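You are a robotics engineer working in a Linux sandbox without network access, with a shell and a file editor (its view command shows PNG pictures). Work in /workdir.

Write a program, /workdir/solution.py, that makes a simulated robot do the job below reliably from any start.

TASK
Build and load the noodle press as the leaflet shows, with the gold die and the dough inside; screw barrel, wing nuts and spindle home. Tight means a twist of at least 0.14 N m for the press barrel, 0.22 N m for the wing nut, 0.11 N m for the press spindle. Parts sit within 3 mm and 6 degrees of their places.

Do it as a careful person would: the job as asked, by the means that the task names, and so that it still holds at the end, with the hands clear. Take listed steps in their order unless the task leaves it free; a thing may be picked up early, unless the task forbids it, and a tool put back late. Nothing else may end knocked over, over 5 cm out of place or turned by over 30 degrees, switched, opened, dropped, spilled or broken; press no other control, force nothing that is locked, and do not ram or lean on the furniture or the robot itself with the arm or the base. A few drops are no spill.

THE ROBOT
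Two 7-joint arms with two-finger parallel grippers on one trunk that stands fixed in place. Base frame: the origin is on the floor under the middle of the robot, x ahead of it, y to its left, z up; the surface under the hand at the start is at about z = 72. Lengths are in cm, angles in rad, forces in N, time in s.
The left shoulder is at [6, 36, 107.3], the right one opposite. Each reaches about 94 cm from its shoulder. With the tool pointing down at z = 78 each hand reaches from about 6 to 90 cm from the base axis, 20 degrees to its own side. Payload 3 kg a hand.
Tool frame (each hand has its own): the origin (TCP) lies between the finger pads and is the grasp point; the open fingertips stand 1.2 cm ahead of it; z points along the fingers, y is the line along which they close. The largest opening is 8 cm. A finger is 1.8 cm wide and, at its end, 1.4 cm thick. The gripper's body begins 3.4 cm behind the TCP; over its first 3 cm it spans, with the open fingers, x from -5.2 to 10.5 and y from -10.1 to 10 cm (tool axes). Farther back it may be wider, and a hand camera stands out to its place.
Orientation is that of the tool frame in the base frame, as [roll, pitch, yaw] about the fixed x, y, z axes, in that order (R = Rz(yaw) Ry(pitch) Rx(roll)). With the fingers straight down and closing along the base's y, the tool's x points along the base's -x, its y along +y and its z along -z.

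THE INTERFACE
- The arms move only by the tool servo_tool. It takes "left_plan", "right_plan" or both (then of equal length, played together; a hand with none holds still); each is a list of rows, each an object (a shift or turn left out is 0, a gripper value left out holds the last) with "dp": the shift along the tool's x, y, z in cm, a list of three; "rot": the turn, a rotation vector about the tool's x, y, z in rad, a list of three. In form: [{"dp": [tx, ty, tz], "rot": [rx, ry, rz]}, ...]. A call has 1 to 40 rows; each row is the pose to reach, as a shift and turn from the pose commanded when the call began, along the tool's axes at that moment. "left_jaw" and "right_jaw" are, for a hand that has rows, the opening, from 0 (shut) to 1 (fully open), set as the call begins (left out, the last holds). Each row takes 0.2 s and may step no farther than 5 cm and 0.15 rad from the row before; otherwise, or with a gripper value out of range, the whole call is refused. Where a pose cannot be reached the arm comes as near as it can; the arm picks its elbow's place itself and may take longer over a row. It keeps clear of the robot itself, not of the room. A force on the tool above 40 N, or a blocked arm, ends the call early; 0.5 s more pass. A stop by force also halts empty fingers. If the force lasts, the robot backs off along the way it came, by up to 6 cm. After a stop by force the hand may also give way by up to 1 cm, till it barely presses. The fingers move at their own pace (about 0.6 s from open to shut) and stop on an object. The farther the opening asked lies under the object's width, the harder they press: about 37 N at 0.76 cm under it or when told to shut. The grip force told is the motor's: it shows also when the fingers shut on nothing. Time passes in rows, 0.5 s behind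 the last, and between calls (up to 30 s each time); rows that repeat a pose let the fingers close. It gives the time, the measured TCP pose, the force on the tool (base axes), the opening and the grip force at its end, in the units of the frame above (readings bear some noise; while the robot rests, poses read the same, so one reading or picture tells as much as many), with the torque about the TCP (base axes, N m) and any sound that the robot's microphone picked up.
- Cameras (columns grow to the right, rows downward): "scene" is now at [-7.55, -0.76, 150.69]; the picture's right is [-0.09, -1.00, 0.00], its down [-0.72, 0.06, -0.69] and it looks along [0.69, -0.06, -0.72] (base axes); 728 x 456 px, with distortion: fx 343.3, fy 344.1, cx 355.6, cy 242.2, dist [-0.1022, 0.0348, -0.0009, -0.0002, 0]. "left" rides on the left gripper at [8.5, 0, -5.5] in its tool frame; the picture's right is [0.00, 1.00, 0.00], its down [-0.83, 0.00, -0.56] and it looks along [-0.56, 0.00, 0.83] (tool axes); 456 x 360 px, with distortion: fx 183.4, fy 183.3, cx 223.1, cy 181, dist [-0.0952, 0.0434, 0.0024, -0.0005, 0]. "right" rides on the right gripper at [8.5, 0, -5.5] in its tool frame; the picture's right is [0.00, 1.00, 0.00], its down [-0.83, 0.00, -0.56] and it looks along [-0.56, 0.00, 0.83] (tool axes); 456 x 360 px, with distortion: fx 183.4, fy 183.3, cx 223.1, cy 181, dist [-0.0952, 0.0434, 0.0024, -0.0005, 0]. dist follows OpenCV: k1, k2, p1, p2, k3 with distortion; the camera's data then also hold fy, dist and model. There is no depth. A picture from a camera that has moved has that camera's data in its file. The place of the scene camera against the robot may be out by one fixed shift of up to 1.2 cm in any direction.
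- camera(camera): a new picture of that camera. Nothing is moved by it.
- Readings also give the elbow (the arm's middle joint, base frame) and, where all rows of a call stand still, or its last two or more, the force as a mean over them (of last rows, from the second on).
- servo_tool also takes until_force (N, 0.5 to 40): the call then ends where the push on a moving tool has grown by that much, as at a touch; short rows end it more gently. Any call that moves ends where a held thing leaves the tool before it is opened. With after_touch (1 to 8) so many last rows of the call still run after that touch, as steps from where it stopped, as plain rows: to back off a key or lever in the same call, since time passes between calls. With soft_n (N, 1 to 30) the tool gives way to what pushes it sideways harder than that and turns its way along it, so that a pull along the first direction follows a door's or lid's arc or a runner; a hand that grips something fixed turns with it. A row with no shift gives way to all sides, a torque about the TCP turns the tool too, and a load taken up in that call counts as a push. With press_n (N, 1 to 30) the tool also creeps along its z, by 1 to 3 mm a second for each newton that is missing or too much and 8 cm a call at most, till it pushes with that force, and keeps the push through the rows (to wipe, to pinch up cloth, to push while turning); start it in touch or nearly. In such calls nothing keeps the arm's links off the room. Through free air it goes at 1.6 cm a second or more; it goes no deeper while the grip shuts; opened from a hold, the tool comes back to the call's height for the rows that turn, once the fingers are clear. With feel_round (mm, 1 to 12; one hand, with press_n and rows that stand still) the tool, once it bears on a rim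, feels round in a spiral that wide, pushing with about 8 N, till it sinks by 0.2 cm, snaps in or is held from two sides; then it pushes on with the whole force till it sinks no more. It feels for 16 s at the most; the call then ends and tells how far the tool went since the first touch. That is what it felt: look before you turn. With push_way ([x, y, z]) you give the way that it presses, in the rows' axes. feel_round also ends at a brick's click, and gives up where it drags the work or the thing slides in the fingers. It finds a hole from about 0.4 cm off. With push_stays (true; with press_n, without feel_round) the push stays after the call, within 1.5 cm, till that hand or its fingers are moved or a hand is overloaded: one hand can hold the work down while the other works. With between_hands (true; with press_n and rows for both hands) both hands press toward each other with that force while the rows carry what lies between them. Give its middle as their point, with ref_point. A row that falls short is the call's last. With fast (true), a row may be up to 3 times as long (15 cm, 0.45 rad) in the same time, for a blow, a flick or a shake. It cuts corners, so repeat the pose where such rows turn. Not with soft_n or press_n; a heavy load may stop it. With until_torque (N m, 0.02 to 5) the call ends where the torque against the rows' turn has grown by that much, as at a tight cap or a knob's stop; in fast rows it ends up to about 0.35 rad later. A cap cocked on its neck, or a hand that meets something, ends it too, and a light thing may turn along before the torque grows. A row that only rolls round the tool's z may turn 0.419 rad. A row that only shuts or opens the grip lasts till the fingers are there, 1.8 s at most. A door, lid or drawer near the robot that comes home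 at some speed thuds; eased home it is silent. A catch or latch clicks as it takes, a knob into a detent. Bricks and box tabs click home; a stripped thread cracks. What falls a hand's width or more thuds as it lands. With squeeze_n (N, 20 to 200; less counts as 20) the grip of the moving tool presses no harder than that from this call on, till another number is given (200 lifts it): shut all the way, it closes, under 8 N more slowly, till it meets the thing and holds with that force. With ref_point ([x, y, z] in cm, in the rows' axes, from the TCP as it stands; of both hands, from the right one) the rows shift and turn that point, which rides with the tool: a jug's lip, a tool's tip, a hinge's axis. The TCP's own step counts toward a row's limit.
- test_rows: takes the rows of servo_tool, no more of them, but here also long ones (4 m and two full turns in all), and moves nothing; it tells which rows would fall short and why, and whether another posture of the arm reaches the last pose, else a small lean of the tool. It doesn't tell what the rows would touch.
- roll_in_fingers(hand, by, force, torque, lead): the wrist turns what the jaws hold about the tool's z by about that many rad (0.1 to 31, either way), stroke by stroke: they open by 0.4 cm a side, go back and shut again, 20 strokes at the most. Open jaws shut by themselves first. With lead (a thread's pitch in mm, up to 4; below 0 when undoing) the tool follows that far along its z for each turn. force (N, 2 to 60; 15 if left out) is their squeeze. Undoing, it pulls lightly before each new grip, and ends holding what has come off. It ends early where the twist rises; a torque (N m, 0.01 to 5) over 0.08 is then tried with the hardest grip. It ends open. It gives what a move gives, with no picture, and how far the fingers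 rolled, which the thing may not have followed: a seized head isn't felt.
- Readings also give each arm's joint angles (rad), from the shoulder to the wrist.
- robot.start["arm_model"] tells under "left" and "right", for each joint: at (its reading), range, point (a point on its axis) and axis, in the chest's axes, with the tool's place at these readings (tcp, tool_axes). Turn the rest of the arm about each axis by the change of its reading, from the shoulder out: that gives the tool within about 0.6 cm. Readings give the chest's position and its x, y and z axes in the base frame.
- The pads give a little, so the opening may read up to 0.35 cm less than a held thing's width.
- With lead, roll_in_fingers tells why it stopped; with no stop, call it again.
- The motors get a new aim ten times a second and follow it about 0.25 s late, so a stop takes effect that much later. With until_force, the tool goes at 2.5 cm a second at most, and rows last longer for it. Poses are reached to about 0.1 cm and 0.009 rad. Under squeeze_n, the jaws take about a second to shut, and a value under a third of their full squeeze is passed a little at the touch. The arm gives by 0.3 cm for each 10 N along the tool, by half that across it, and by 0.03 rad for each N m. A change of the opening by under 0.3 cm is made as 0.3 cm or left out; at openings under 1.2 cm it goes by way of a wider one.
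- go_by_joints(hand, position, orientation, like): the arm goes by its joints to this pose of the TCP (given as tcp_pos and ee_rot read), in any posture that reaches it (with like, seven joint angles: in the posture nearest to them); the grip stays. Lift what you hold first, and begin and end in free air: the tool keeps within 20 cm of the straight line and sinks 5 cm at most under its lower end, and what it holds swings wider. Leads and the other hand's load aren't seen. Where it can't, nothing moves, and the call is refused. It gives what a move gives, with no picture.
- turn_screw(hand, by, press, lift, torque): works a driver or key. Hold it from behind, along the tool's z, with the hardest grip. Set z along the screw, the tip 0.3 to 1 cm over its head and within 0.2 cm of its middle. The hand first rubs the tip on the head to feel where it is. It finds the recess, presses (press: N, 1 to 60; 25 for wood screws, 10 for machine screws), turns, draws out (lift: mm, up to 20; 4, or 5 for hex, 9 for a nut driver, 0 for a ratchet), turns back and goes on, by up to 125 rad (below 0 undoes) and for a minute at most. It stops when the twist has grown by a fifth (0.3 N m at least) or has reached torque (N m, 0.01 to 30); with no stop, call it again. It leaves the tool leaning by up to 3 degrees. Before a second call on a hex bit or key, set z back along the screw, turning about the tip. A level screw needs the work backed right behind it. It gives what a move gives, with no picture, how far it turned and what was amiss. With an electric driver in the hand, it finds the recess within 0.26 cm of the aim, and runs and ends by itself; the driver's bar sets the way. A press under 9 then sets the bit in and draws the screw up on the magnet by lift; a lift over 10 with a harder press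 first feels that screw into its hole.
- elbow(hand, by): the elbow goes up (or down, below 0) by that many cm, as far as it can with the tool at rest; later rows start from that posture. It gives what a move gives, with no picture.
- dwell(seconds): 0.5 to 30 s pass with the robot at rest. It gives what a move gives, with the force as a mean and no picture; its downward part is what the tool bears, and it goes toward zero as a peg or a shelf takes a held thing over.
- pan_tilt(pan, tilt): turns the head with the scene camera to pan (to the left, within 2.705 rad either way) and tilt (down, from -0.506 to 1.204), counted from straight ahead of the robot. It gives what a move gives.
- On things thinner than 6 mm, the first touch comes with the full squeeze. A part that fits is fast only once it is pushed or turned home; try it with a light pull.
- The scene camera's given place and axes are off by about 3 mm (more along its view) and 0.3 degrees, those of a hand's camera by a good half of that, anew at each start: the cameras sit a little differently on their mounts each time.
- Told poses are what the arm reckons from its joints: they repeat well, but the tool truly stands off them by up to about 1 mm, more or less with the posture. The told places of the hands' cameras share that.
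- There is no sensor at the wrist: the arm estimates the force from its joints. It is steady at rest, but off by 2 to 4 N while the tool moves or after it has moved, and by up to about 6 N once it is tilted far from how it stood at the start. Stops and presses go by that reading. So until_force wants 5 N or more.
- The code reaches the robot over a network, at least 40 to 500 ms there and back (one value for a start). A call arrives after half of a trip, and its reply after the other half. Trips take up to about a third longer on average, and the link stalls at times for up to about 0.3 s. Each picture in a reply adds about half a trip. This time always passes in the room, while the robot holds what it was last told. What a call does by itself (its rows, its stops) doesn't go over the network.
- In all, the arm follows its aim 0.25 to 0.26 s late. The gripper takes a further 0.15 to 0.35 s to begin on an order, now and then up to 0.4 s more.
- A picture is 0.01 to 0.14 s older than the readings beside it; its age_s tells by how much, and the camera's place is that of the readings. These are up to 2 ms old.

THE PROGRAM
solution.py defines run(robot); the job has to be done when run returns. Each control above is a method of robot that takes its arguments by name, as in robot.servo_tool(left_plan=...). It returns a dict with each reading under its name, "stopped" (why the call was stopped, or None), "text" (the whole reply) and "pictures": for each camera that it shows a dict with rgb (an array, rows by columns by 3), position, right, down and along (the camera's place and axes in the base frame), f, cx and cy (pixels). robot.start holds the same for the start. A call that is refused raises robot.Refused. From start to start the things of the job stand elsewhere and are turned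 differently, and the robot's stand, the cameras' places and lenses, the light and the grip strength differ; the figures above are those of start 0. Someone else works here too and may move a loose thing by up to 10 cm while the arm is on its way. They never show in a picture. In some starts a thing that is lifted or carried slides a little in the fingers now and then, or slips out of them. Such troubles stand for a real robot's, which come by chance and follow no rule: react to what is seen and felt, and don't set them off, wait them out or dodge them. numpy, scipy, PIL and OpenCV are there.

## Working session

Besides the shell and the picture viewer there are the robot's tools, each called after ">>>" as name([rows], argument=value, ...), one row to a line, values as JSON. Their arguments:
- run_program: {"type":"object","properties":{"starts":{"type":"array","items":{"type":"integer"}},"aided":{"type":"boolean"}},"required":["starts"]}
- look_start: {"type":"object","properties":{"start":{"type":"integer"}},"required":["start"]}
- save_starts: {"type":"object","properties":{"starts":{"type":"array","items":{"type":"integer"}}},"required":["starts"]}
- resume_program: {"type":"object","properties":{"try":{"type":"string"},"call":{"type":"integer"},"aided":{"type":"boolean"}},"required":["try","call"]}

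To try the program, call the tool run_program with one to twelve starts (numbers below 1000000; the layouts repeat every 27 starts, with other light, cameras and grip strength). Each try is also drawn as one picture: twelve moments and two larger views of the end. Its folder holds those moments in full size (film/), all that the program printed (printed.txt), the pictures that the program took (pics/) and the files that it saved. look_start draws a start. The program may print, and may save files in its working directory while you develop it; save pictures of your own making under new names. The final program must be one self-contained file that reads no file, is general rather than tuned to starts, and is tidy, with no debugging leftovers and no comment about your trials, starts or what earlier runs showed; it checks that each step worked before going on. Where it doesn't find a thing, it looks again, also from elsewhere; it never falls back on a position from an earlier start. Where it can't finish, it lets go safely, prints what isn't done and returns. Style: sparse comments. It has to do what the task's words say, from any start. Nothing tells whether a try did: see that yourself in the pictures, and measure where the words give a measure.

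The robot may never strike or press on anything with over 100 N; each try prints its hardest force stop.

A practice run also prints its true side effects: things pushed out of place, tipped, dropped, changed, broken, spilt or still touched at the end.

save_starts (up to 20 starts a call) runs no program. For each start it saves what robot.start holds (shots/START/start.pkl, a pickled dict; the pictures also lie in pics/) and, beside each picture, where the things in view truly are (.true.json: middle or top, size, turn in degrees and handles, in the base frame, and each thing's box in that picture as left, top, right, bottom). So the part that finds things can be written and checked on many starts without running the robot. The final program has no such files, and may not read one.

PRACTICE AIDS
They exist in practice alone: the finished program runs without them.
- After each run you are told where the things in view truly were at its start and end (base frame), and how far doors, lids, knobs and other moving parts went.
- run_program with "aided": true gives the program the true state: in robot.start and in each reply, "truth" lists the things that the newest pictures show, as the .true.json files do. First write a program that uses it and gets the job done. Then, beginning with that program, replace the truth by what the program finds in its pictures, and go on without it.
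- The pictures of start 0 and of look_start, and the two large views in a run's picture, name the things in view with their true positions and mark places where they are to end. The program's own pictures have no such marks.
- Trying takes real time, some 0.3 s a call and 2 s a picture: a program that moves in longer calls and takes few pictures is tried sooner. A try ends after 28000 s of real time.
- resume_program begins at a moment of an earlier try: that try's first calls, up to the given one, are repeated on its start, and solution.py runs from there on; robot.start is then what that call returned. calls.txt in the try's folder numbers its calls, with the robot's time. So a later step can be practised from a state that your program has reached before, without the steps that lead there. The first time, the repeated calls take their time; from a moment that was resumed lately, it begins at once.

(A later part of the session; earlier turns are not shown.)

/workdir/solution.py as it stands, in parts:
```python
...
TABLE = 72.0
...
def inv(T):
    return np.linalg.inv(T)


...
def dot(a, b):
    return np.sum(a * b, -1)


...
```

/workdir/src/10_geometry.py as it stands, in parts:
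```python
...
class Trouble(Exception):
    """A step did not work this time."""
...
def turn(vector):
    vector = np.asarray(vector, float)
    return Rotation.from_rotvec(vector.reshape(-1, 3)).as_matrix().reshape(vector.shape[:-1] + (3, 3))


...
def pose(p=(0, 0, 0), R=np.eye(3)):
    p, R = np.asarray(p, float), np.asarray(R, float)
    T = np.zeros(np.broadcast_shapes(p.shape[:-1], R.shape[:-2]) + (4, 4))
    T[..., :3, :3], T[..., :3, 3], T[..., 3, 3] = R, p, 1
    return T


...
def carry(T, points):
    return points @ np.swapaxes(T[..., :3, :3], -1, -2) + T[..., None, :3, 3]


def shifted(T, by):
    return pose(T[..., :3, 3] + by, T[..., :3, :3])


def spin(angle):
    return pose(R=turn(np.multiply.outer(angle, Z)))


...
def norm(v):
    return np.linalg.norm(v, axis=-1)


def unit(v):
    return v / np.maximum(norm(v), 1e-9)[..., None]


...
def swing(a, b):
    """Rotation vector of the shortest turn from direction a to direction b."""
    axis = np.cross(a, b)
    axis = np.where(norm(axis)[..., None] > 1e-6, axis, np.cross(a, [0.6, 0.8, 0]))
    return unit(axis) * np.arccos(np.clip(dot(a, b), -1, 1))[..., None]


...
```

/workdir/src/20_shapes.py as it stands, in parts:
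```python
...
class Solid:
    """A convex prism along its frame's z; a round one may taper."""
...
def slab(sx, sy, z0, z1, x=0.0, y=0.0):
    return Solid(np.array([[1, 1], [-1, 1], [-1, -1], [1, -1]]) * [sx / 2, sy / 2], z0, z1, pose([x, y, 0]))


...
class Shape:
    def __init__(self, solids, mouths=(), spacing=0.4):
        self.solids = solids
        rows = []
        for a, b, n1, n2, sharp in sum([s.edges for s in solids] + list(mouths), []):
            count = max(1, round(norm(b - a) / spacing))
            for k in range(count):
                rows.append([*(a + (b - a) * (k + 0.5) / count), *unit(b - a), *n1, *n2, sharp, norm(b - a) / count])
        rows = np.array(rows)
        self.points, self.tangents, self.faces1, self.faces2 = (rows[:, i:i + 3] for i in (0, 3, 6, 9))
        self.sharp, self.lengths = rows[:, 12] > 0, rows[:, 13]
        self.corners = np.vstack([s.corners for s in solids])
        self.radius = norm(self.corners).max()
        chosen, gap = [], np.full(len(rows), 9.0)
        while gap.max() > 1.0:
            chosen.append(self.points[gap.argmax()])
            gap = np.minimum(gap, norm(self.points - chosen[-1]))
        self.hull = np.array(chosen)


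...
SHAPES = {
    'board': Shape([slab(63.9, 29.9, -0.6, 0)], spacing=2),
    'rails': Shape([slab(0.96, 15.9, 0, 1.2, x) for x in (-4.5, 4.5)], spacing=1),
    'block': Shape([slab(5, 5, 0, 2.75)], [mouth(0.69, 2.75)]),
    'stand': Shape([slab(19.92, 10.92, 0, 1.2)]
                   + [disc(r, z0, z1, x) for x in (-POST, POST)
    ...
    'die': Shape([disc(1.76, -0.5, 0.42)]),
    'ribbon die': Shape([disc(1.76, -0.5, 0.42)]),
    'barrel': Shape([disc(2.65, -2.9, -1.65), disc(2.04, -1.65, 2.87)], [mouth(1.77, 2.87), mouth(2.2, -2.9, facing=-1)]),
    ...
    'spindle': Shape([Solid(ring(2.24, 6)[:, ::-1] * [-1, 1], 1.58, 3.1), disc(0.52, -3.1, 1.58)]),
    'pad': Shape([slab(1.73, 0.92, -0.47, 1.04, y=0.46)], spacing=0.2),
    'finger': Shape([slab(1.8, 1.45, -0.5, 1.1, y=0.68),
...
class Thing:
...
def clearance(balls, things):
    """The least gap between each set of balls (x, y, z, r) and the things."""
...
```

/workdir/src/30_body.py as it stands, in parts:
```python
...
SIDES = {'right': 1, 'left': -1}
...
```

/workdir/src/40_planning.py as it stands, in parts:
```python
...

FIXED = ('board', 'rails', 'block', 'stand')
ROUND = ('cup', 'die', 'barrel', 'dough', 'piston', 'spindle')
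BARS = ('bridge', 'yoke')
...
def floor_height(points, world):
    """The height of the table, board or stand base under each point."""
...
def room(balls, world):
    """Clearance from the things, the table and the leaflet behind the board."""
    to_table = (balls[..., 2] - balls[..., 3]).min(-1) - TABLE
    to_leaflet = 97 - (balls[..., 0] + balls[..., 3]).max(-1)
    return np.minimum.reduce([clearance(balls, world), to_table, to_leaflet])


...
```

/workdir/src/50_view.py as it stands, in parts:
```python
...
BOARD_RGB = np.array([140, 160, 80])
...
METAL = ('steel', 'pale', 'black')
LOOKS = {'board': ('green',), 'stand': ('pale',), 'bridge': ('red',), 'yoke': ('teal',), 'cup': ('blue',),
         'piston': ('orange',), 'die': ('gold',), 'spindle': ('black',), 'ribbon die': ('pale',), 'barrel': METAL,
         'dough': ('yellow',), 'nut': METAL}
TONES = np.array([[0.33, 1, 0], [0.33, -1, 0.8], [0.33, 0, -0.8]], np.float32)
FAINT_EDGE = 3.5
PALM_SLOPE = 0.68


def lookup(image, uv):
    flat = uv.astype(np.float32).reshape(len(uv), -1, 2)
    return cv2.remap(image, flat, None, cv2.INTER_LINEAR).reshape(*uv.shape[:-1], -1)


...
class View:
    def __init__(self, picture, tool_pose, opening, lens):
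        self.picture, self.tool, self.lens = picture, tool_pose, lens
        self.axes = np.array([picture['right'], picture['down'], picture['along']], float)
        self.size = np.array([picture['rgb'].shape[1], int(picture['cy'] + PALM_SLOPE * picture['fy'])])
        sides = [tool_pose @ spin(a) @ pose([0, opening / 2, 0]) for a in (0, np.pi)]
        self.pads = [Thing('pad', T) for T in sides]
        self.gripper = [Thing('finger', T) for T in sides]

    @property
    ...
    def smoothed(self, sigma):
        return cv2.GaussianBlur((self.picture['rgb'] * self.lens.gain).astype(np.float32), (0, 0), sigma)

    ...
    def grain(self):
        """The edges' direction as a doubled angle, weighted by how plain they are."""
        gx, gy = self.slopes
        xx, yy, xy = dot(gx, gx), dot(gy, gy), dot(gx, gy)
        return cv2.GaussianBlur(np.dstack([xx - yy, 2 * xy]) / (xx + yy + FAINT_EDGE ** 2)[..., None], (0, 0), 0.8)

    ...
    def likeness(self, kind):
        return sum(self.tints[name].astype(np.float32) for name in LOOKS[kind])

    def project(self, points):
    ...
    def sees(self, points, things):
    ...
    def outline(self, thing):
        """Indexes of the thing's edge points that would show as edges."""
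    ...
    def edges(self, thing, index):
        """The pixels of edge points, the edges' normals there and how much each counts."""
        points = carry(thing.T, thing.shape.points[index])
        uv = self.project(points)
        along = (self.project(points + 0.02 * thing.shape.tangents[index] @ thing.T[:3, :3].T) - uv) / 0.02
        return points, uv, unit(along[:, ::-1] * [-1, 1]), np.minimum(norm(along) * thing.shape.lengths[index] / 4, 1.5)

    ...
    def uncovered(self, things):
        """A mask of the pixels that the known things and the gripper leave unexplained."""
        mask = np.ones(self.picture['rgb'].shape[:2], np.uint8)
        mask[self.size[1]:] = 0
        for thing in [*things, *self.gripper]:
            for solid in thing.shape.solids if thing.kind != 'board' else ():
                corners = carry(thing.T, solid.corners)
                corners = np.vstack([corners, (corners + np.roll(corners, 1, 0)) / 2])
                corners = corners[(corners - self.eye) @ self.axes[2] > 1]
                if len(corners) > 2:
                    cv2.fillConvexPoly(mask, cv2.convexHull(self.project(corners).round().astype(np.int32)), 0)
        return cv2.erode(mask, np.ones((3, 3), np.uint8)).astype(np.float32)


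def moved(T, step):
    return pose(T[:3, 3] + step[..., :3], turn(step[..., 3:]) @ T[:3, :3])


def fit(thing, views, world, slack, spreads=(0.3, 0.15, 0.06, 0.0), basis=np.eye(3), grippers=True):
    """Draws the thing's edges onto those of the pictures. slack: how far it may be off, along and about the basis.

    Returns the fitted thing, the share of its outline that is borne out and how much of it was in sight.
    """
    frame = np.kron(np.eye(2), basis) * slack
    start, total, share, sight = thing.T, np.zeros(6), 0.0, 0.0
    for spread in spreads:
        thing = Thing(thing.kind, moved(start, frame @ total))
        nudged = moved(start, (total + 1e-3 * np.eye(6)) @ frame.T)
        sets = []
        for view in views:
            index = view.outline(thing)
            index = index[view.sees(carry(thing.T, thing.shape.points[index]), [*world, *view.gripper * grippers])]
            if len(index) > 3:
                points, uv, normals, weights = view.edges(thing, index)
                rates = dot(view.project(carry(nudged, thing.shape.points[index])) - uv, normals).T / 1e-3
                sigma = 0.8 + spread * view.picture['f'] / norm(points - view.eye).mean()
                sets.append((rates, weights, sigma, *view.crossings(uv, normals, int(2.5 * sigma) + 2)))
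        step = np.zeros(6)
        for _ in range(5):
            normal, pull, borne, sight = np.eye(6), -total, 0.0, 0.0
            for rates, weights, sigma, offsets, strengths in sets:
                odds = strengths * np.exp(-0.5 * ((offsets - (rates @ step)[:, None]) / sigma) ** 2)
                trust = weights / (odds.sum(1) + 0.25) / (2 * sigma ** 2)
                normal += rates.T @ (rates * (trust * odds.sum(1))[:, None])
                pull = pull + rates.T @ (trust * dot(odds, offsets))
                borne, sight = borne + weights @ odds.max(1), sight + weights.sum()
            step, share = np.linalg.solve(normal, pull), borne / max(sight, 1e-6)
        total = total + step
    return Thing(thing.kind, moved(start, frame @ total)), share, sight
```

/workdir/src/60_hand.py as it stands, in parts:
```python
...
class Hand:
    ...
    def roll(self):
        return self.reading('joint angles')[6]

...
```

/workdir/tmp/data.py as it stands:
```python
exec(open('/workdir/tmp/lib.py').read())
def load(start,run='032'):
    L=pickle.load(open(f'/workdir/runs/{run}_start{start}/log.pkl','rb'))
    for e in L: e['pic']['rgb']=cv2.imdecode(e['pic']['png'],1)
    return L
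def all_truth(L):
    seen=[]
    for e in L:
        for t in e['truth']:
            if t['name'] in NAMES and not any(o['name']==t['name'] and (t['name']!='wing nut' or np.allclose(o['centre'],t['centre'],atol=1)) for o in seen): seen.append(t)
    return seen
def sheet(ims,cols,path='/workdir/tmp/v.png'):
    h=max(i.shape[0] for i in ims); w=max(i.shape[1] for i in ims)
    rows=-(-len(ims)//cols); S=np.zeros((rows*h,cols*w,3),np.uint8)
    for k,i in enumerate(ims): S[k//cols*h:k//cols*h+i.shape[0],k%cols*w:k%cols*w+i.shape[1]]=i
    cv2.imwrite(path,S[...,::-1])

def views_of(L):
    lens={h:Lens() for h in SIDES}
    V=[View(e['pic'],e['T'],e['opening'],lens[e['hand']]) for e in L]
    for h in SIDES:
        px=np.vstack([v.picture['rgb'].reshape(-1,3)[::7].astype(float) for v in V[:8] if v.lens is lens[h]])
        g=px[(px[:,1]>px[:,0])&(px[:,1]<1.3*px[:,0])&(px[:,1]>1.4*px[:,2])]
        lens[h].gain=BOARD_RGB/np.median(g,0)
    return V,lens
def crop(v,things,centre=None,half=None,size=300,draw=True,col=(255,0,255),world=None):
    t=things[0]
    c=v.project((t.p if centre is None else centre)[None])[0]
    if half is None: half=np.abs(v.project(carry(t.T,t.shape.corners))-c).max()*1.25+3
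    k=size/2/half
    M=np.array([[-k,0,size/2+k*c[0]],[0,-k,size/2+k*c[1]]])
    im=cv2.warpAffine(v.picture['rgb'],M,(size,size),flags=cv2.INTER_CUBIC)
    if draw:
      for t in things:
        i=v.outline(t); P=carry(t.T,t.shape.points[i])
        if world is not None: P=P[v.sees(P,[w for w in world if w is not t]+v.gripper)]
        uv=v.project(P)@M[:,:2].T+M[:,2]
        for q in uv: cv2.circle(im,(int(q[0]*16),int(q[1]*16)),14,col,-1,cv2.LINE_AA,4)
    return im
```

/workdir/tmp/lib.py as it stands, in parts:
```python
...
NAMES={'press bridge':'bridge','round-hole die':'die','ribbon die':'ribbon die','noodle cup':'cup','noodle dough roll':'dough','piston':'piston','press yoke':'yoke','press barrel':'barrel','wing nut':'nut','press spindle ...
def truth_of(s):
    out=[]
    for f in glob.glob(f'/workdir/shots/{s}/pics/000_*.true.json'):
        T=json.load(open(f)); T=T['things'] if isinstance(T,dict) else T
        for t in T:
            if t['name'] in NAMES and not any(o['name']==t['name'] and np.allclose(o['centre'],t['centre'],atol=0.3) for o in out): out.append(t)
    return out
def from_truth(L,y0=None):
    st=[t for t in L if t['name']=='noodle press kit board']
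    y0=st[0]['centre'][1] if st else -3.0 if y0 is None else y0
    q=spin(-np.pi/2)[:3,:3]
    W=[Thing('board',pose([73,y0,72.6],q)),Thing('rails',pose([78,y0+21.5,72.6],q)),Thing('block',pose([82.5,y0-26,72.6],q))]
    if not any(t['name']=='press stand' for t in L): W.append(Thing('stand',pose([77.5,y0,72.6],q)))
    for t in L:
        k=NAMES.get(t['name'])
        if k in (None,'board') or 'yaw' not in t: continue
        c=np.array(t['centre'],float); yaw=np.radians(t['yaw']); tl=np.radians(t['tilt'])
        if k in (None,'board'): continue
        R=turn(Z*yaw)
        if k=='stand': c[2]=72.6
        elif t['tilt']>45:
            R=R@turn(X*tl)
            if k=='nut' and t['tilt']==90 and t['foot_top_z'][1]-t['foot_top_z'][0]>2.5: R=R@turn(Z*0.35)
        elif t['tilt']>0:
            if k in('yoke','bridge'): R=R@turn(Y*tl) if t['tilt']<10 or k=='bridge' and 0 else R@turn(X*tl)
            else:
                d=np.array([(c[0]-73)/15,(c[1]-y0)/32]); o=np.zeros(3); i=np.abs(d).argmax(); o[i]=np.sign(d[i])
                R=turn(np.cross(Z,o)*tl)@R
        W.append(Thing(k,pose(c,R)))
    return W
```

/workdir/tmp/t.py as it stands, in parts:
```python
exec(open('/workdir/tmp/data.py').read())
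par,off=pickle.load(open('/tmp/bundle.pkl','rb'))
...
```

```bash
cd /workdir; cat > src/55_find.py <<'E'
# ---------------------------------------------------------------- finding things

GRID = np.stack(np.meshgrid(np.arange(53.5, 96, 0.5), np.arange(-64, 38, 0.5), [0], indexing='ij'), -1)[:, :, 0]
# the ways a thing can rest: the vertical in its own axes, the height of its middle and the odds against that way
RESTS = {
    'board': [(Z, 0.6, 0)], 'stand': [(Z, 0, 0)], 'ribbon die': [(Z, 0.5, 0)], 'die': [(Z, 0.5, 0)],
    'bridge': [(Z, 0.8, 0), (-Z, 0.8, 0.2)], 'yoke': [(Z, 0.6, 0), (Y, 1.5, 0.2)],
    'cup': [(Z, 1.8, 0), (-Z, 1.8, 0.15), ((0, 1, 0.07), 2.65, 0.15)],
    'barrel': [(Z, 2.9, 0), (-Z, 2.9, 0.15), ((0, 1, -0.13), 2.4, 0.15)],
    'dough': [(Z, 1.6, 0), (Y, 1.43, 0.15)],
    'piston': [(Z, 1.5, 0), (-Z, 1.5, 0.15), ((0, 1, -0.35), 1.35, 0.15)],
    'nut': [((0.34, 0.94, 0), 0.82, 0), ((-0.34, 0.94, 0), 0.82, 0), (Z, 1.05, 0.1), (-Z, 1.05, 0.15)],
    'spindle': [(Y, 1.93, 0), (-Z, 3.15, 0.15)],
}


def calibrate(views):
    """Sets a camera's colour gains by the green board, and its place by the finger pads."""
    lens = views[0].lens
    r, g, b = pixels = np.vstack([v.picture['rgb'].reshape(-1, 3)[::5] for v in views]).T.astype(float)
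    green = (g > r) & (g < 1.3 * r) & (g > 1.4 * b)
    if green.sum() < 500:
        raise Trouble('the green board is not in sight')
    lens.gain = BOARD_RGB / np.median(pixels[:, green], 1)
    pads = [fit(Thing('pads', v.tool), [v], [], [0.3] * 3 + [0] * 3, bare=True).thing for v in views]
    lens.offset = lens.offset - np.median([(inv(v.tool) @ p.T)[:3, 3] for v, p in zip(views, pads)], 0)


def clue_maps(kind, views, known):
    return [np.dstack([v.grain, v.likeness(kind) - 0.35, np.ones_like(v.grain[..., 0])]) * v.uncovered(known)[..., None]
            for v in views]


def match(thing, shifts, views, maps):
    """For each shift of the thing, how well its edges and colour agree with the pictures."""
    shape, score, sight = thing.shape, np.zeros(len(shifts)), np.zeros(len(shifts))
    core = carry(thing.T, shape.core)
    for view, clues in zip(views, maps):
        if view.sees(core, []).any():
            index = view.outline(thing)
            index = index[::1 + len(index) // (50 if len(shifts) > 1 else 500)]
            points, _, normals, weights = view.edges(thing, index)
            nx, ny = normals.T
            seen = lookup(clues, view.project(np.vstack([points, core]) + shifts[:, None]))
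            rim, inside = seen[:, :len(points)], seen[:, len(points):]
            weights = weights / weights.sum()
            score += dot(rim[..., :2], np.c_[nx * nx - ny * ny, 2 * nx * ny]) @ weights
            score += (0.25 if LOOKS[thing.kind] is METAL else 0.6) * inside[..., 2].mean(1)
            sight += rim[..., 3] @ weights
    return score / (sight + 0.7)


def spots(kind, views, maps, near, within):
    """Places on the table where the pictures suggest this kind of thing."""
    points = GRID + (TABLE + 0.8 + RESTS[kind][0][1]) * Z
    seen = sum(lookup(clues, v.project(points)) for v, clues in zip(views, maps))
    heat = (seen[..., 2] + 0.35 * seen[..., 3]) / (seen[..., 3] + 1)
    heat = cv2.GaussianBlur(heat, (0, 0), 0.6 * SHAPES[kind].radius, borderType=cv2.BORDER_CONSTANT)
    if near is not None:
        heat *= norm((points - near)[..., :2]) < within
    found, peak = [], heat.max()
    while len(found) < (8 if LOOKS[kind] is METAL else 4) and heat.max() > max(0.35 * peak, 0.02):
        found.append(GRID[np.unravel_index(heat.argmax(), heat.shape)])
        heat[norm(GRID - found[-1]) < max(2.5, 0.3 * SHAPES[kind].radius)] = 0
    return found


def rested(thing, views, world):
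    """Refits a loose thing, and sets it flat on its support where it is nearly so."""
    result = fit(thing, views, world, [0.4] * 3 + [0.12] * 3)
    up, height, _ = max(RESTS[thing.kind], key=lambda rest: dot(unit(np.array(rest[0], float)), result.thing.up))
    T = result.thing.T
    tilt = swing(T[:3, :3] @ unit(np.array(up, float)), Z)
    z = floor_height(T[:3, 3], [t for t in world if thing.kind != 'board']) + height
    if norm(tilt) > (0.02 if thing.kind in BARS else 0.25 if thing.kind == 'nut' else 0.075) or abs(z - T[2, 3]) > 0.4:
        return result
    flat = Thing(thing.kind, pose([*T[:2, 3], z], turn(tilt) @ T[:3, :3]))
    return fit(flat, views, world, [0.3, 0.3, 0, 0, 0, 0.1], (0.06, 0.0))


def find(kind, views, known, near=None, within=3.0):
    """The likeliest thing of this kind that the known things do not account for, and its score."""
    maps, radius, trials = clue_maps(kind, views, known), SHAPES[kind].radius, []
    steps = np.linspace(-1, 1, 9) * (0.9 + 0.25 * radius)
    lifts = (0, 0.7, 1.3) if kind in BARS else (0,)
    shifts = np.array(list(itertools.product(steps, steps, lifts)))
    for spot in spots(kind, views, maps, near, within):
        for up, height, against in RESTS[kind]:
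            R = turn(swing(unit(np.array(up, float)), Z))
            upright = abs(up[2]) == 1
            count = 1 if upright and kind in (*ROUND, 'ribbon die') else 48 if radius > 6 else 20
            if against and len(trials) and max(trials, key=lambda t: t[0])[0] > 0.6:
                continue
            for yaw in -np.arange(count // 2 if upright and count > 1 else count) * 2 * np.pi / count:
                thing = Thing(kind, pose(spot + (floor_height(spot, known) + height) * Z, turn(yaw * Z) @ R))
                scores = match(thing, shifts, views, maps)
                trials.append((scores.max() - against, against, shifted(thing.T, shifts[scores.argmax()])))
    best, best_score = None, -np.inf
    for _, against, T in sorted(trials, key=lambda t: -t[0])[:5]:
        thing = Thing(kind, T)
        if radius > 6:
            thing = fit(thing, views, known, [2, 2, 0.3, 0.03, 0.03, 0.2], (0.08 * radius, 0.04 * radius)).thing
        thing = rested(thing, views, known).thing
        score = match(thing, np.zeros((1, 3)), views, maps)[0] - against
        if score > best_score:
            best, best_score = thing, score
    return best, best_score


def furnishings(board):
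    """The board with what is fixed on it."""
    if board.T[1, 0] > 0:
        board = Thing('board', board.T @ spin(np.pi))
    return [board, Thing('rails', board.T @ pose([-21.5, 5, 0])), Thing('block', board.T @ pose([26, 9.5, 0]))]


E
python3 - <<'E'
p='/workdir/src/20_shapes.py'; s=open(p).read()
s=s.replace("""    'pad': Shape([slab(1.73, 0.92, -0.47, 1.04, y=0.46)], spacing=0.2),""","""    'pads': Shape([slab(1.73, 0.92, -0.47, 1.04, y=y) for y in (-4.46, 4.46)], spacing=0.2),""")
s=s.replace("""        self.radius = norm(self.corners).max()
""","""        self.radius = norm(self.corners).max()
        body = solids[0].corners
        rim = (body + np.multiply.outer([0, 0.25, 0.5, 0.75], np.roll(body, 1, 0) - body)).reshape(-1, 3)
        self.core = body.mean(0) + 0.7 * (rim[::1 + len(rim) // 33] - body.mean(0))
""")
open(p,'w').write(s)
p='/workdir/src/50_view.py'; s=open(p).read()
s=s.replace("""        sides = [tool_pose @ spin(a) @ pose([0, opening / 2, 0]) for a in (0, np.pi)]
        self.pads = [Thing('pad', T) for T in sides]
        self.gripper = [Thing('finger', T) for T in sides]
""","""        self.fingers = [Thing('finger', tool_pose @ spin(a) @ pose([0, opening / 2, 0])) for a in (0, np.pi)]
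""").replace("self.gripper]","self.fingers]").replace("[*world, *view.gripper * grippers]","[] if bare else [*world, *view.fingers]").replace("grippers=True","bare=False")
s=s.replace('''    """Draws the thing's edges onto those of the pictures. slack: how far it may be off, along and about the basis.

    Returns the fitted thing, the share of its outline that is borne out and how much of it was in sight.
    """''','''    """Draws the thing's edges onto those of the pictures. slack: how far it may be off, along and about the basis."""''')
s=s.replace("return Thing(thing.kind, moved(start, frame @ total)), share, sight","return Fit(Thing(thing.kind, moved(start, frame @ total)), share, sight)")
s=s.replace("PALM_SLOPE = 0.68\n","PALM_SLOPE = 0.68\n# share: the part of the outline that the pictures bear out; sight: how much outline they show\nFit = namedtuple('Fit', 'thing share sight')\n")
open(p,'w').write(s)
p='/workdir/tmp/data.py'; s=open(p).read()
a=s.index("    for h in SIDES:\n        px"); b=s.index("    return V,lens")
s=s[:a]+"    for h in SIDES: calibrate([v for v in V[:8] if v.lens is lens[h]])\n"+s[b:]
s=s.replace('v.gripper','v.fingers'); open(p,'w').write(s)
E
cat > tmp/findtest.py <<'E'
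exec(open('/workdir/tmp/data.py').read())
import time
ORDER=['stand','bridge','yoke','cup','piston','die','spindle','ribbon die','barrel','dough','nut','nut']
def err(f,W):
    t=min([w for w in W if w.kind==f.kind],key=lambda w:norm(w.p-f.p))
    ax=np.degrees(np.arccos(np.clip(f.T[:3,2]@t.T[:3,2],-1,1)))
    if f.kind in BARS+('stand','board'): ax=max(ax,np.degrees(np.arccos(min(1,abs(f.T[:3,0]@t.T[:3,0])))))
    return norm(f.p-t.p),ax
for s in sys.argv[1:]:
    run,s=s.split(':') if ':' in s else ('032',s)
    L=load(int(s),run); W=from_truth(all_truth(L[:8])); t0=time.time(); V,lens=views_of(L); V=V[:8]
    b,sc=find('board',V,[]); K=furnishings(b); out=['board %.2f/%.0f s%.2f'%(*err(b,W),sc)]
    for k in ORDER:
        f,sc=find(k,V,K)
        if f is None: out.append(k+' NONE'); continue
        e=err(f,W); g,sc2=find(k,V,K+[f]) if k in('die','dough','barrel','nut','spindle','ribbon die') and not(k=='nut' and not any(t.kind=='nut' for t in K)) else (None,0)
        K.append(f); out.append(('!!' if e[0]>.3 or e[1]>8 else '')+'%s %.2f/%.0f s%.2f'%(k[:4],*e,sc)+('>%.2f'%sc2 if g else ''))
    print(s,' '.join(out),'t%.0f'%(time.time()-t0),flush=True)
E
python3 tmp/findtest.py 27 28 29 30 31 32 > /tmp/a.txt 2>&1 & python3 tmp/findtest.py 33 34 35 36 37 38 > /tmp/b.txt 2>&1; wait; cat /tmp/a.txt /tmp/b.txt
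```

```text
Traceback (most recent call last):
  File "/workdir/tmp/findtest.py", line 14, in <module>
    f,sc=find(k,V,K)
         ~~~~^^^^^^^
  File "/workdir/src/55_find.py", line 103, in find
    thing = rested(thing, views, known).thing
            ~~~~~~^^^^^^^^^^^^^^^^^^^^^
  File "/workdir/src/55_find.py", line 77, in rested
    flat = Thing(thing.kind, pose([*T[:2, 3], z], turn(tilt) @ T[:3, :3]))
                             ~~~~^^^^^^^^^^^^^^^^^^^^^^^^^^^^^^^^^^^^^^^^
  File "/workdir/src/10_geometry.py", line 31, in pose
    p, R = np.asarray(p, float), np.asarray(R, float)
           ~~~~~~~~~~^^^^^^^^^^
ValueError: setting an array element with a sequence. The requested array has an inhomogeneous shape after 1 dimensions. The detected shape was (3,) + inhomogeneous part.
Traceback (most recent call last):
  File "/workdir/tmp/findtest.py", line 14, in <module>
    f,sc=find(k,V,K)
         ~~~~^^^^^^^
  File "/workdir/src/55_find.py", line 103, in find
    thing = rested(thing, views, known).thing
            ~~~~~~^^^^^^^^^^^^^^^^^^^^^
  File "/workdir/src/55_find.py", line 77, in rested
    flat = Thing(thing.kind, pose([*T[:2, 3], z], turn(tilt) @ T[:3, :3]))
                             ~~~~^^^^^^^^^^^^^^^^^^^^^^^^^^^^^^^^^^^^^^^^
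  File "/workdir/src/10_geometry.py", line 31, in pose
    p, R = np.asarray(p, float), np.asarray(R, float)
           ~~~~~~~~~~^^^^^^^^^^
ValueError: setting an array element with a sequence. The requested array has an inhomogeneous shape after 1 dimensions. The detected shape was (3,) + inhomogeneous part.
```

```bash
cd /workdir; sed -i "s/z = floor_height(T\[:3, 3\], \[t for t in world if thing.kind != 'board'\]) + height/z = floor_height(T[None, :3, 3], world)[0] + height/; s/(floor_height(spot, known) + height)/(floor_height(spot[None], known)[0] + height)/" src/55_find.py
export OMP_NUM_THREADS=1 OPENBLAS_NUM_THREADS=1; python3 tmp/findtest.py 27 28 29 30 31 32 > /tmp/a.txt 2>&1 & python3 tmp/findtest.py 33 34 35 36 37 38 > /tmp/b.txt 2>&1; wait; cat /tmp/a.txt /tmp/b.txt
```

```text
27 board 0.20/0 s0.88 stan 0.14/0 s0.94 brid 0.20/1 s0.98 yoke 0.18/6 s0.99 cup 0.26/0 s1.13 pist 0.18/0 s0.93 die 0.30/0 s0.87>0.25 spin 0.20/1 s0.58>-0.01 ribb 0.20/0 s1.06>0.41 !!barr 51.20/26 s0.32>0.61 doug 0.21/0 s0.80>0.00 nut 0.21/2 s0.54 !!nut 45.65/150 s0.32>0.37 t33
28 board 0.04/0 s0.86 stan 0.09/0 s0.95 brid 0.10/1 s1.04 yoke 0.21/4 s1.08 cup 0.07/0 s1.08 pist 0.04/0 s0.98 die 0.04/0 s1.07>0.26 spin 0.07/1 s0.60>0.22 ribb 0.04/0 s1.08>0.34 barr 0.26/7 s0.59>0.21 doug 0.12/0 s0.81>0.01 nut 0.07/2 s0.52 !!nut 47.04/84 s0.35>0.32 t30
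29 board 0.20/0 s0.83 stan 0.15/0 s0.94 brid 0.17/1 s1.14 yoke 0.23/1 s0.94 cup 0.17/0 s1.05 pist 0.23/3 s0.99 !!die 44.96/12 s0.22>0.21 !!spin 0.33/24 s0.50>0.06 !!ribb 45.26/7 s0.44>0.49 barr 0.12/0 s0.71>0.28 doug 0.13/4 s0.51>0.05 nut 0.24/3 s0.57 nut 0.29/2 s0.43>0.33 t35
30 board 0.04/0 s0.88 stan 0.03/0 s0.99 brid 0.04/1 s1.06 yoke 0.05/3 s0.97 cup 0.06/0 s1.12 pist 0.08/2 s0.98 die 0.08/0 s1.04>0.25 spin 0.05/0 s0.67>-0.00 ribb 0.07/0 s1.07>0.35 barr 0.15/0 s0.65>0.22 doug 0.08/0 s0.50>0.11 nut 0.05/0 s0.57 nut 0.07/1 s0.56>0.37 t28
31 board 0.17/0 s0.85 stan 0.12/0 s0.97 brid 0.16/1 s1.03 yoke 0.16/1 s1.07 cup 0.20/1 s1.04 pist 0.23/3 s0.96 die 0.16/0 s1.01>0.21 spin 0.18/0 s0.57>0.03 ribb 0.13/0 s1.11>0.40 !!barr 0.46/7 s0.55>0.30 doug 0.17/0 s0.97>0.08 nut 0.22/0 s0.52 !!nut 33.78/65 s0.35>0.32 t33
32 board 0.12/0 s0.86 stan 0.07/0 s0.90 brid 0.12/0 s1.00 !!yoke 0.16/11 s1.12 cup 0.14/2 s1.04 pist 0.09/0 s0.91 die 0.20/0 s0.63>0.27 spin 0.24/1 s0.54>0.04 ribb 0.09/0 s1.02>0.46 barr 0.10/0 s0.71>0.34 doug 0.08/0 s0.96>-0.03 nut 0.14/5 s0.60 nut 0.13/4 s0.58>0.33 t23
33 board 0.10/0 s0.95 stan 0.08/0 s0.95 brid 0.14/1 s1.05 yoke 0.15/1 s1.11 cup 0.06/0 s1.15 pist 0.11/0 s0.88 die 0.14/0 s1.00>0.21 spin 0.19/1 s0.49>0.09 ribb 0.11/0 s1.05>0.43 !!barr 47.95/0 s0.30>0.30 doug 0.12/0 s0.81>0.13 !!nut 22.87/90 s0.36 !!nut 35.82/173 s0.33>0.57 t32
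34 board 0.12/0 s0.88 stan 0.08/0 s0.96 brid 0.22/0 s1.03 yoke 0.16/1 s1.08 cup 0.18/1 s1.05 pist 0.18/2 s0.99 die 0.13/0 s1.02>0.16 spin 0.12/2 s0.52>0.05 ribb 0.11/0 s1.08>0.38 barr 0.17/0 s0.66>0.22 doug 0.16/0 s0.95>-0.04 !!nut 14.87/102 s0.37 !!nut 12.13/100 s0.35>0.41 t29
35 board 0.09/0 s0.96 stan 0.02/0 s0.93 brid 0.18/1 s0.98 !!yoke 0.13/11 s1.07 cup 0.07/0 s1.11 pist 0.08/0 s0.96 die 0.15/0 s1.00>0.24 spin 0.03/1 s0.56>0.04 ribb 0.17/0 s1.04>0.46 barr 0.07/0 s0.77>0.23 doug 0.01/0 s0.62>0.11 nut 0.07/4 s0.63 nut 0.12/0 s0.54>0.34 t27
36 board 0.16/0 s0.88 stan 0.13/0 s0.95 brid 0.23/0 s1.07 !!yoke 0.23/9 s1.10 cup 0.17/0 s1.14 pist 0.13/0 s0.97 die 0.14/0 s1.04>0.22 spin 0.10/1 s0.54>0.10 ribb 0.19/5 s0.68>0.34 !!barr 0.32/5 s0.60>0.26 doug 0.09/0 s0.92>-0.01 nut 0.19/1 s0.58 nut 0.22/3 s0.56>0.36 t28
37 board 0.14/0 s0.89 stan 0.08/0 s0.97 brid 0.19/1 s1.05 yoke 0.11/2 s1.00 cup 0.20/0 s1.08 pist 0.18/0 s0.88 die 0.10/0 s0.99>0.33 spin 0.13/1 s0.61>0.13 !!ribb 46.99/6 s0.45>0.36 !!barr 41.01/18 s0.33>0.27 doug 0.13/0 s0.99>-0.00 !!nut 30.01/11 s0.36 !!nut 30.61/83 s0.32>0.32 t27
38 board 0.04/0 s0.87 stan 0.04/0 s0.90 brid 0.17/1 s1.02 !!yoke 0.09/11 s0.98 cup 0.06/0 s1.09 pist 0.04/0 s0.86 die 0.13/0 s0.84>0.16 spin 0.10/1 s0.50>0.03 !!ribb 34.69/0 s0.48>0.99 !!barr 10.99/19 s0.28>0.59 doug 0.06/0 s0.91>-0.04 !!nut 12.09/178 s0.51 nut 0.22/2 s0.54>0.61 t27
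```

```bash
cd /workdir; cat > tmp/t.py <<'E'
exec(open('/workdir/tmp/data.py').read())
ims=[]
for s in (27,33,34,37):
    L=load(s); W=from_truth(all_truth(L[:8])); V,lens=views_of(L); V=V[:8]
    K=[w for w in W if w.kind not in('nut','barrel')]
    maps=clue_maps('nut',V,K); pts=GRID+73.5*Z
    seen=sum(lookup(c,v.project(pts)) for v,c in zip(V,maps))
    en=sum(lookup(norm(c[...,:2]),v.project(pts)) for v,c in zip(V,maps))[...,0]
    rgb=sum(lookup(v.smoothed(.5)*c[...,3:],v.project(pts)) for v,c in zip(V,maps))/(seen[...,3:]+.01)
    for im in (rgb,np.repeat(((seen[...,2]+.35*seen[...,3])/(seen[...,3]+1))[...,None]*300,3,2),np.repeat((en/(seen[...,3]+1))[...,None]*400,3,2)):
        im=cv2.resize(np.clip(im,0,255).astype(np.uint8)[::-1,::-1],None,fx=3,fy=3,interpolation=cv2.INTER_LINEAR)
        for w in W:
            if w.kind in('nut','barrel'): cv2.circle(im,(int((38-w.p[1])*6),int((96-w.p[0])*6)),22,(255,0,0),1)
        ims.append(im)
sheet(ims,3)
E
python3 tmp/t.py
```

```text
(no output)
```

View /workdir/tmp/v.png

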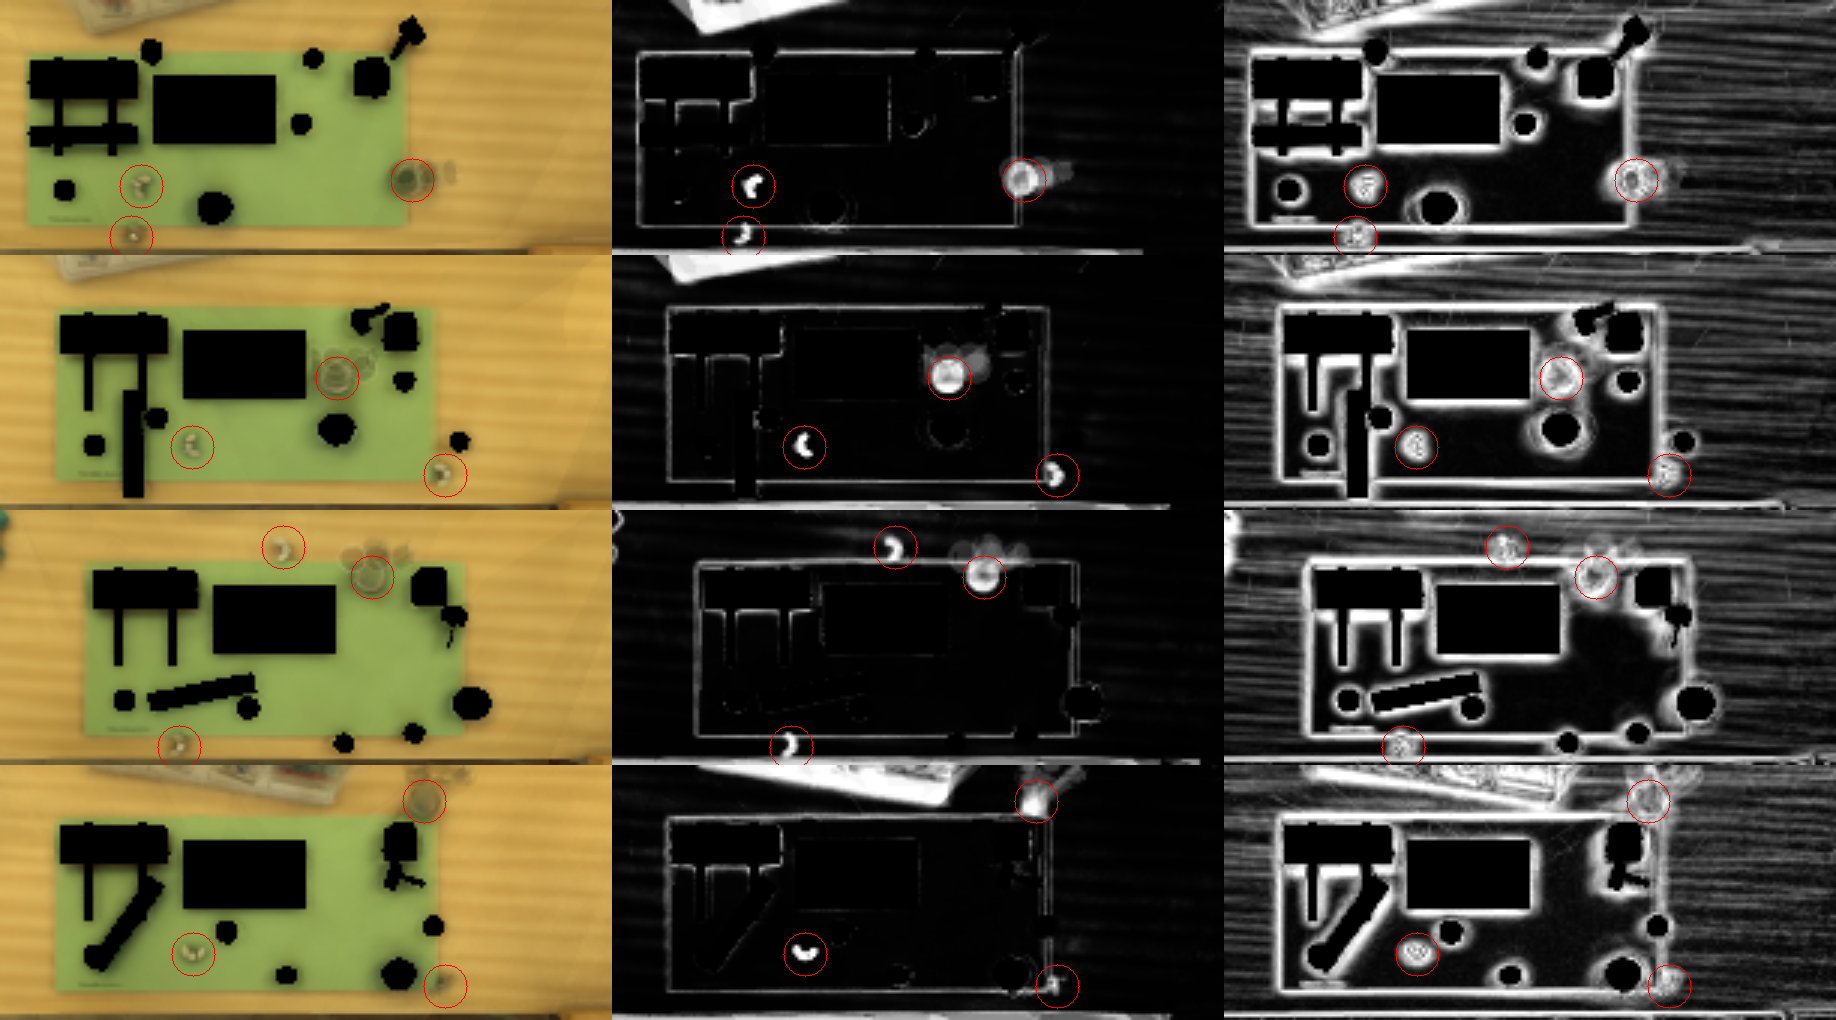

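```bash
cd /workdir; cat > tmp/t.py <<'E'
exec(open('/workdir/tmp/data.py').read())
for s in range(27):
    for f in glob.glob(f'/workdir/shots/{s}/pics/000_scene.true.json'):
        T=json.load(open(f)); T=T['things'] if isinstance(T,dict) else T
        for t in T:
            if 'leaflet' in t['name']: print(s,t['centre'],t['size'],t['yaw'],t['tilt'],end=' | ')
ims=[]
for s in (29,37,38):
    L=load(s); V,lens=views_of(L)
    t=[t for e in L for t in e['truth'] if 'leaflet' in t['name']][0]; c=np.array(t['centre'])
    if s==29: print(t)
    n=turn(Z*np.radians(t['yaw']))
    sc=[(v.sees(c+(np.array([[x,y,z] for x in(-15,0,15) for y in(-10,10) for z in(-13,-3)]))@n.T,v.fingers).mean()) for v in V]
    for i in np.argsort(sc)[::-1][[0,3]]: ims.append(cv2.resize(V[i].picture['rgb'][::-1,::-1],None,fx=1.3,fy=1.3))
sheet(ims,3)
E
python3 tmp/t.py
```

```text
{'name': 'noodle press leaflet', 'centre': [105.7, 1.3, 85.3], 'size': [42.0, 19.3, 26.5], 'yaw': -96.0, 'tilt': 0, 'foot_top_z': [72.0, 98.5]}
```

View /workdir/tmp/v.png

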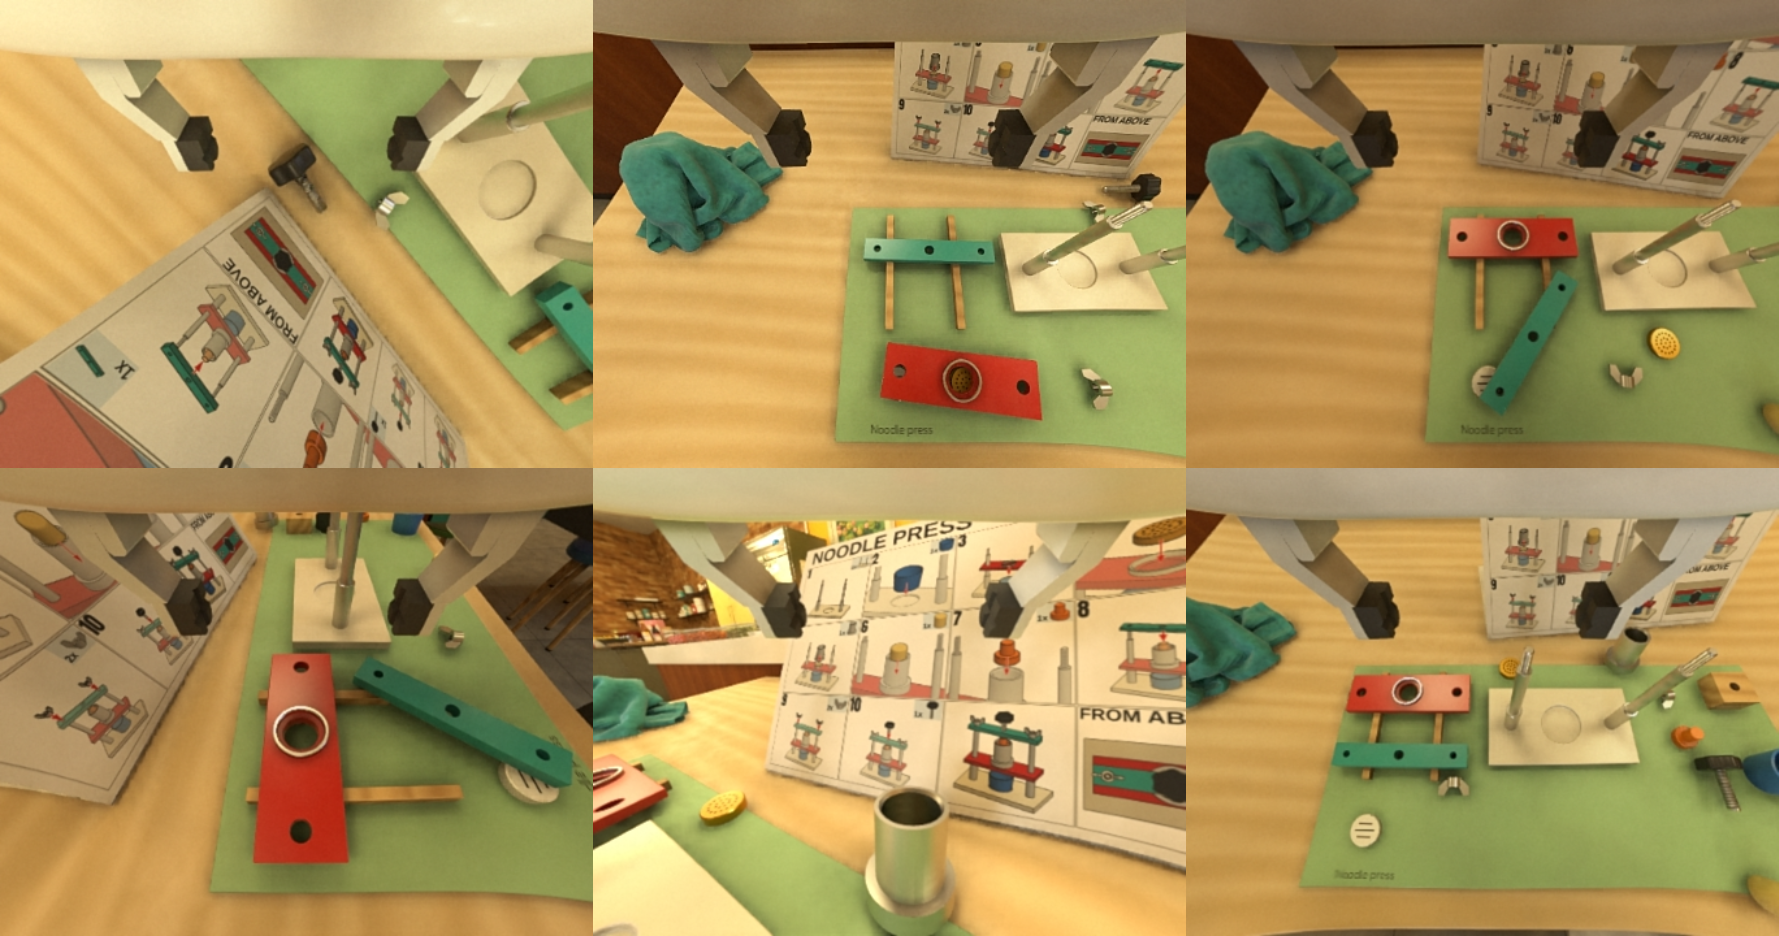

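```bash
cd /workdir; python3 - <<'E'
p='/workdir/src/20_shapes.py'; s=open(p).read()
s=s.replace("""    'stand': Shape(""","""    'leaflet': Shape([slab(44, 19.3, 0, 0.5, y=9.3),
                      Solid([(22, 30), (-22, 30), (-22, 0), (22, 0)], -0.3, 0.4, pose(R=turn(X * 1.1)))], spacing=3),
    'stand': Shape(""",1)
open(p,'w').write(s)
p='/workdir/src/40_planning.py'; s=open(p).read()
s=s.replace("FIXED = ('board', 'rails', 'block', 'stand')","FIXED = ('board', 'rails', 'block', 'leaflet', 'stand')")
s=s.replace('''    """Clearance from the things, the table and the leaflet behind the board."""
    to_table = (balls[..., 2] - balls[..., 3]).min(-1) - TABLE
    to_leaflet = 97 - (balls[..., 0] + balls[..., 3]).max(-1)
    return np.minimum.reduce([clearance(balls, world), to_table, to_leaflet])''','''    """Clearance from the things and the table."""
    return np.minimum(clearance(balls, world), (balls[..., 2] - balls[..., 3]).min(-1) - TABLE)''')
open(p,'w').write(s)
p='/workdir/src/50_view.py'; s=open(p).read()
s=s.replace("'dough': ('yellow',), 'nut': METAL}","'dough': ('yellow',), 'nut': METAL, 'leaflet': METAL}")
open(p,'w').write(s)
p='/workdir/src/55_find.py'; s=open(p).read()
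s=s.replace("np.arange(53.5, 96, 0.5)","np.arange(55, 110, 0.5)")
a=s.index("def spots("); b=s.index("    if near is not None:")
s=s[:a]+'''def top_view(views, maps, height):
    """How much each place of the grid looks like the kind, seen on a plane at this height above the table."""
    seen = sum(lookup(clues, v.project(GRID + (TABLE + height) * Z)) for v, clues in zip(views, maps))
    return (seen[..., 2] + 0.35 * seen[..., 3]) / (seen[..., 3] + 0.2 * min(len(views), 5))


def find_leaflet(views, known):
    """Finds the leaflet by the line along which its foot stands on the table."""
    heat, best, best_score = top_view(views, clue_maps('leaflet', views, known), 0), [], 120
    around = np.moveaxis(np.mgrid[-46:47, -46:47, :1], 0, -1)[:, :, 0] / 2
    for yaw in np.radians(np.arange(-130, -49, 2)):
        along, back, _ = np.moveaxis(around @ turn(yaw * Z), -1, 0)
        scores = cv2.filter2D(heat, -1, (abs(along) < 21) * np.sign(back) * (abs(back) < 2.5), borderType=cv2.BORDER_CONSTANT)
        if scores.max() > best_score:
            foot = GRID[np.unravel_index(scores.argmax(), scores.shape)] + TABLE * Z
            best, best_score = [Thing('leaflet', pose(foot, turn(yaw * Z)))], scores.max()
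    return best


def spots(kind, views, maps, near, within):
    """Places on the table where the pictures suggest this kind of thing."""
    heat = top_view(views, maps, 0.8 + RESTS[kind][0][1]) ** 2 * (GRID[..., 0] < 97)
    heat = cv2.GaussianBlur(heat, (0, 0), 0.6 * SHAPES[kind].radius, borderType=cv2.BORDER_CONSTANT)
'''+s[b:]
s=s.replace("heat *= norm((points - near)[..., :2]) < within","heat *= norm((GRID - near)[..., :2]) < within")
s=s.replace("(8 if LOOKS[kind] is METAL else 4) and heat.max() > max(0.35 * peak, 0.02)","(6 if LOOKS[kind] is METAL else 3) and heat.max() > max(0.2 * peak, 0.003)")
s=s.replace("heat[norm(GRID - found[-1]) < max(2.5, 0.3 * SHAPES[kind].radius)] = 0","heat[norm(GRID - found[-1]) < max(3, 0.4 * SHAPES[kind].radius)] = 0")
open(p,'w').write(s)
p='/workdir/tmp/lib.py'; s=open(p).read()
s=s.replace("    for t in L:\n        k=NAMES","    for t in L:\n        if 'leaflet' in t['name']: W.append(Thing('leaflet',pose([*t['centre'][:2],72],turn(Z*np.radians(t['yaw'])))@pose([0,-9.65,0])))\n        k=NAMES"); open(p,'w').write(s)
p='/workdir/tmp/data.py'; s=open(p).read()
s=s.replace("if t['name'] in NAMES and","if (t['name'] in NAMES or 'leaflet' in t['name']) and"); open(p,'w').write(s)
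p='/workdir/tmp/findtest.py'; s=open(p).read()
s=s.replace("    for k in ORDER:","    for k in ORDER:\n        if k=='bridge':\n            lf=find_leaflet(V,K); K+=lf; out.append('leaf %.1f/%.0f'%err(lf[0],W) if lf else '!!noleaf')").replace("BARS+('stand','board')","BARS+('stand','board','leaflet')")
s=s.replace("out=['board %.2f/%.0f s%.2f'%(*err(b,W),sc)]","out=[]").replace("K.append(f); out.append(","K+=[f]*(sc>.4)\n        if k in('die','dough','barrel','nut','spindle','ribbon die') or e[0]>.3 or e[1]>8: out.append(")
open(p,'w').write(s)
E
export OMP_NUM_THREADS=1 OPENBLAS_NUM_THREADS=1; python3 tmp/findtest.py 27 28 29 30 31 32 > /tmp/a.txt 2>&1 & python3 tmp/findtest.py 33 34 35 36 37 38 > /tmp/b.txt 2>&1; wait; cat /tmp/a.txt /tmp/b.txt
```

```text
Traceback (most recent call last):
  File "/workdir/tmp/findtest.py", line 19, in <module>
    K+=[f]*(sc>.4)
       ~~~^^~~~~~~
TypeError: can't multiply sequence by non-int of type 'numpy.bool'
Traceback (most recent call last):
  File "/workdir/tmp/findtest.py", line 19, in <module>
    K+=[f]*(sc>.4)
       ~~~^^~~~~~~
TypeError: can't multiply sequence by non-int of type 'numpy.bool'
```

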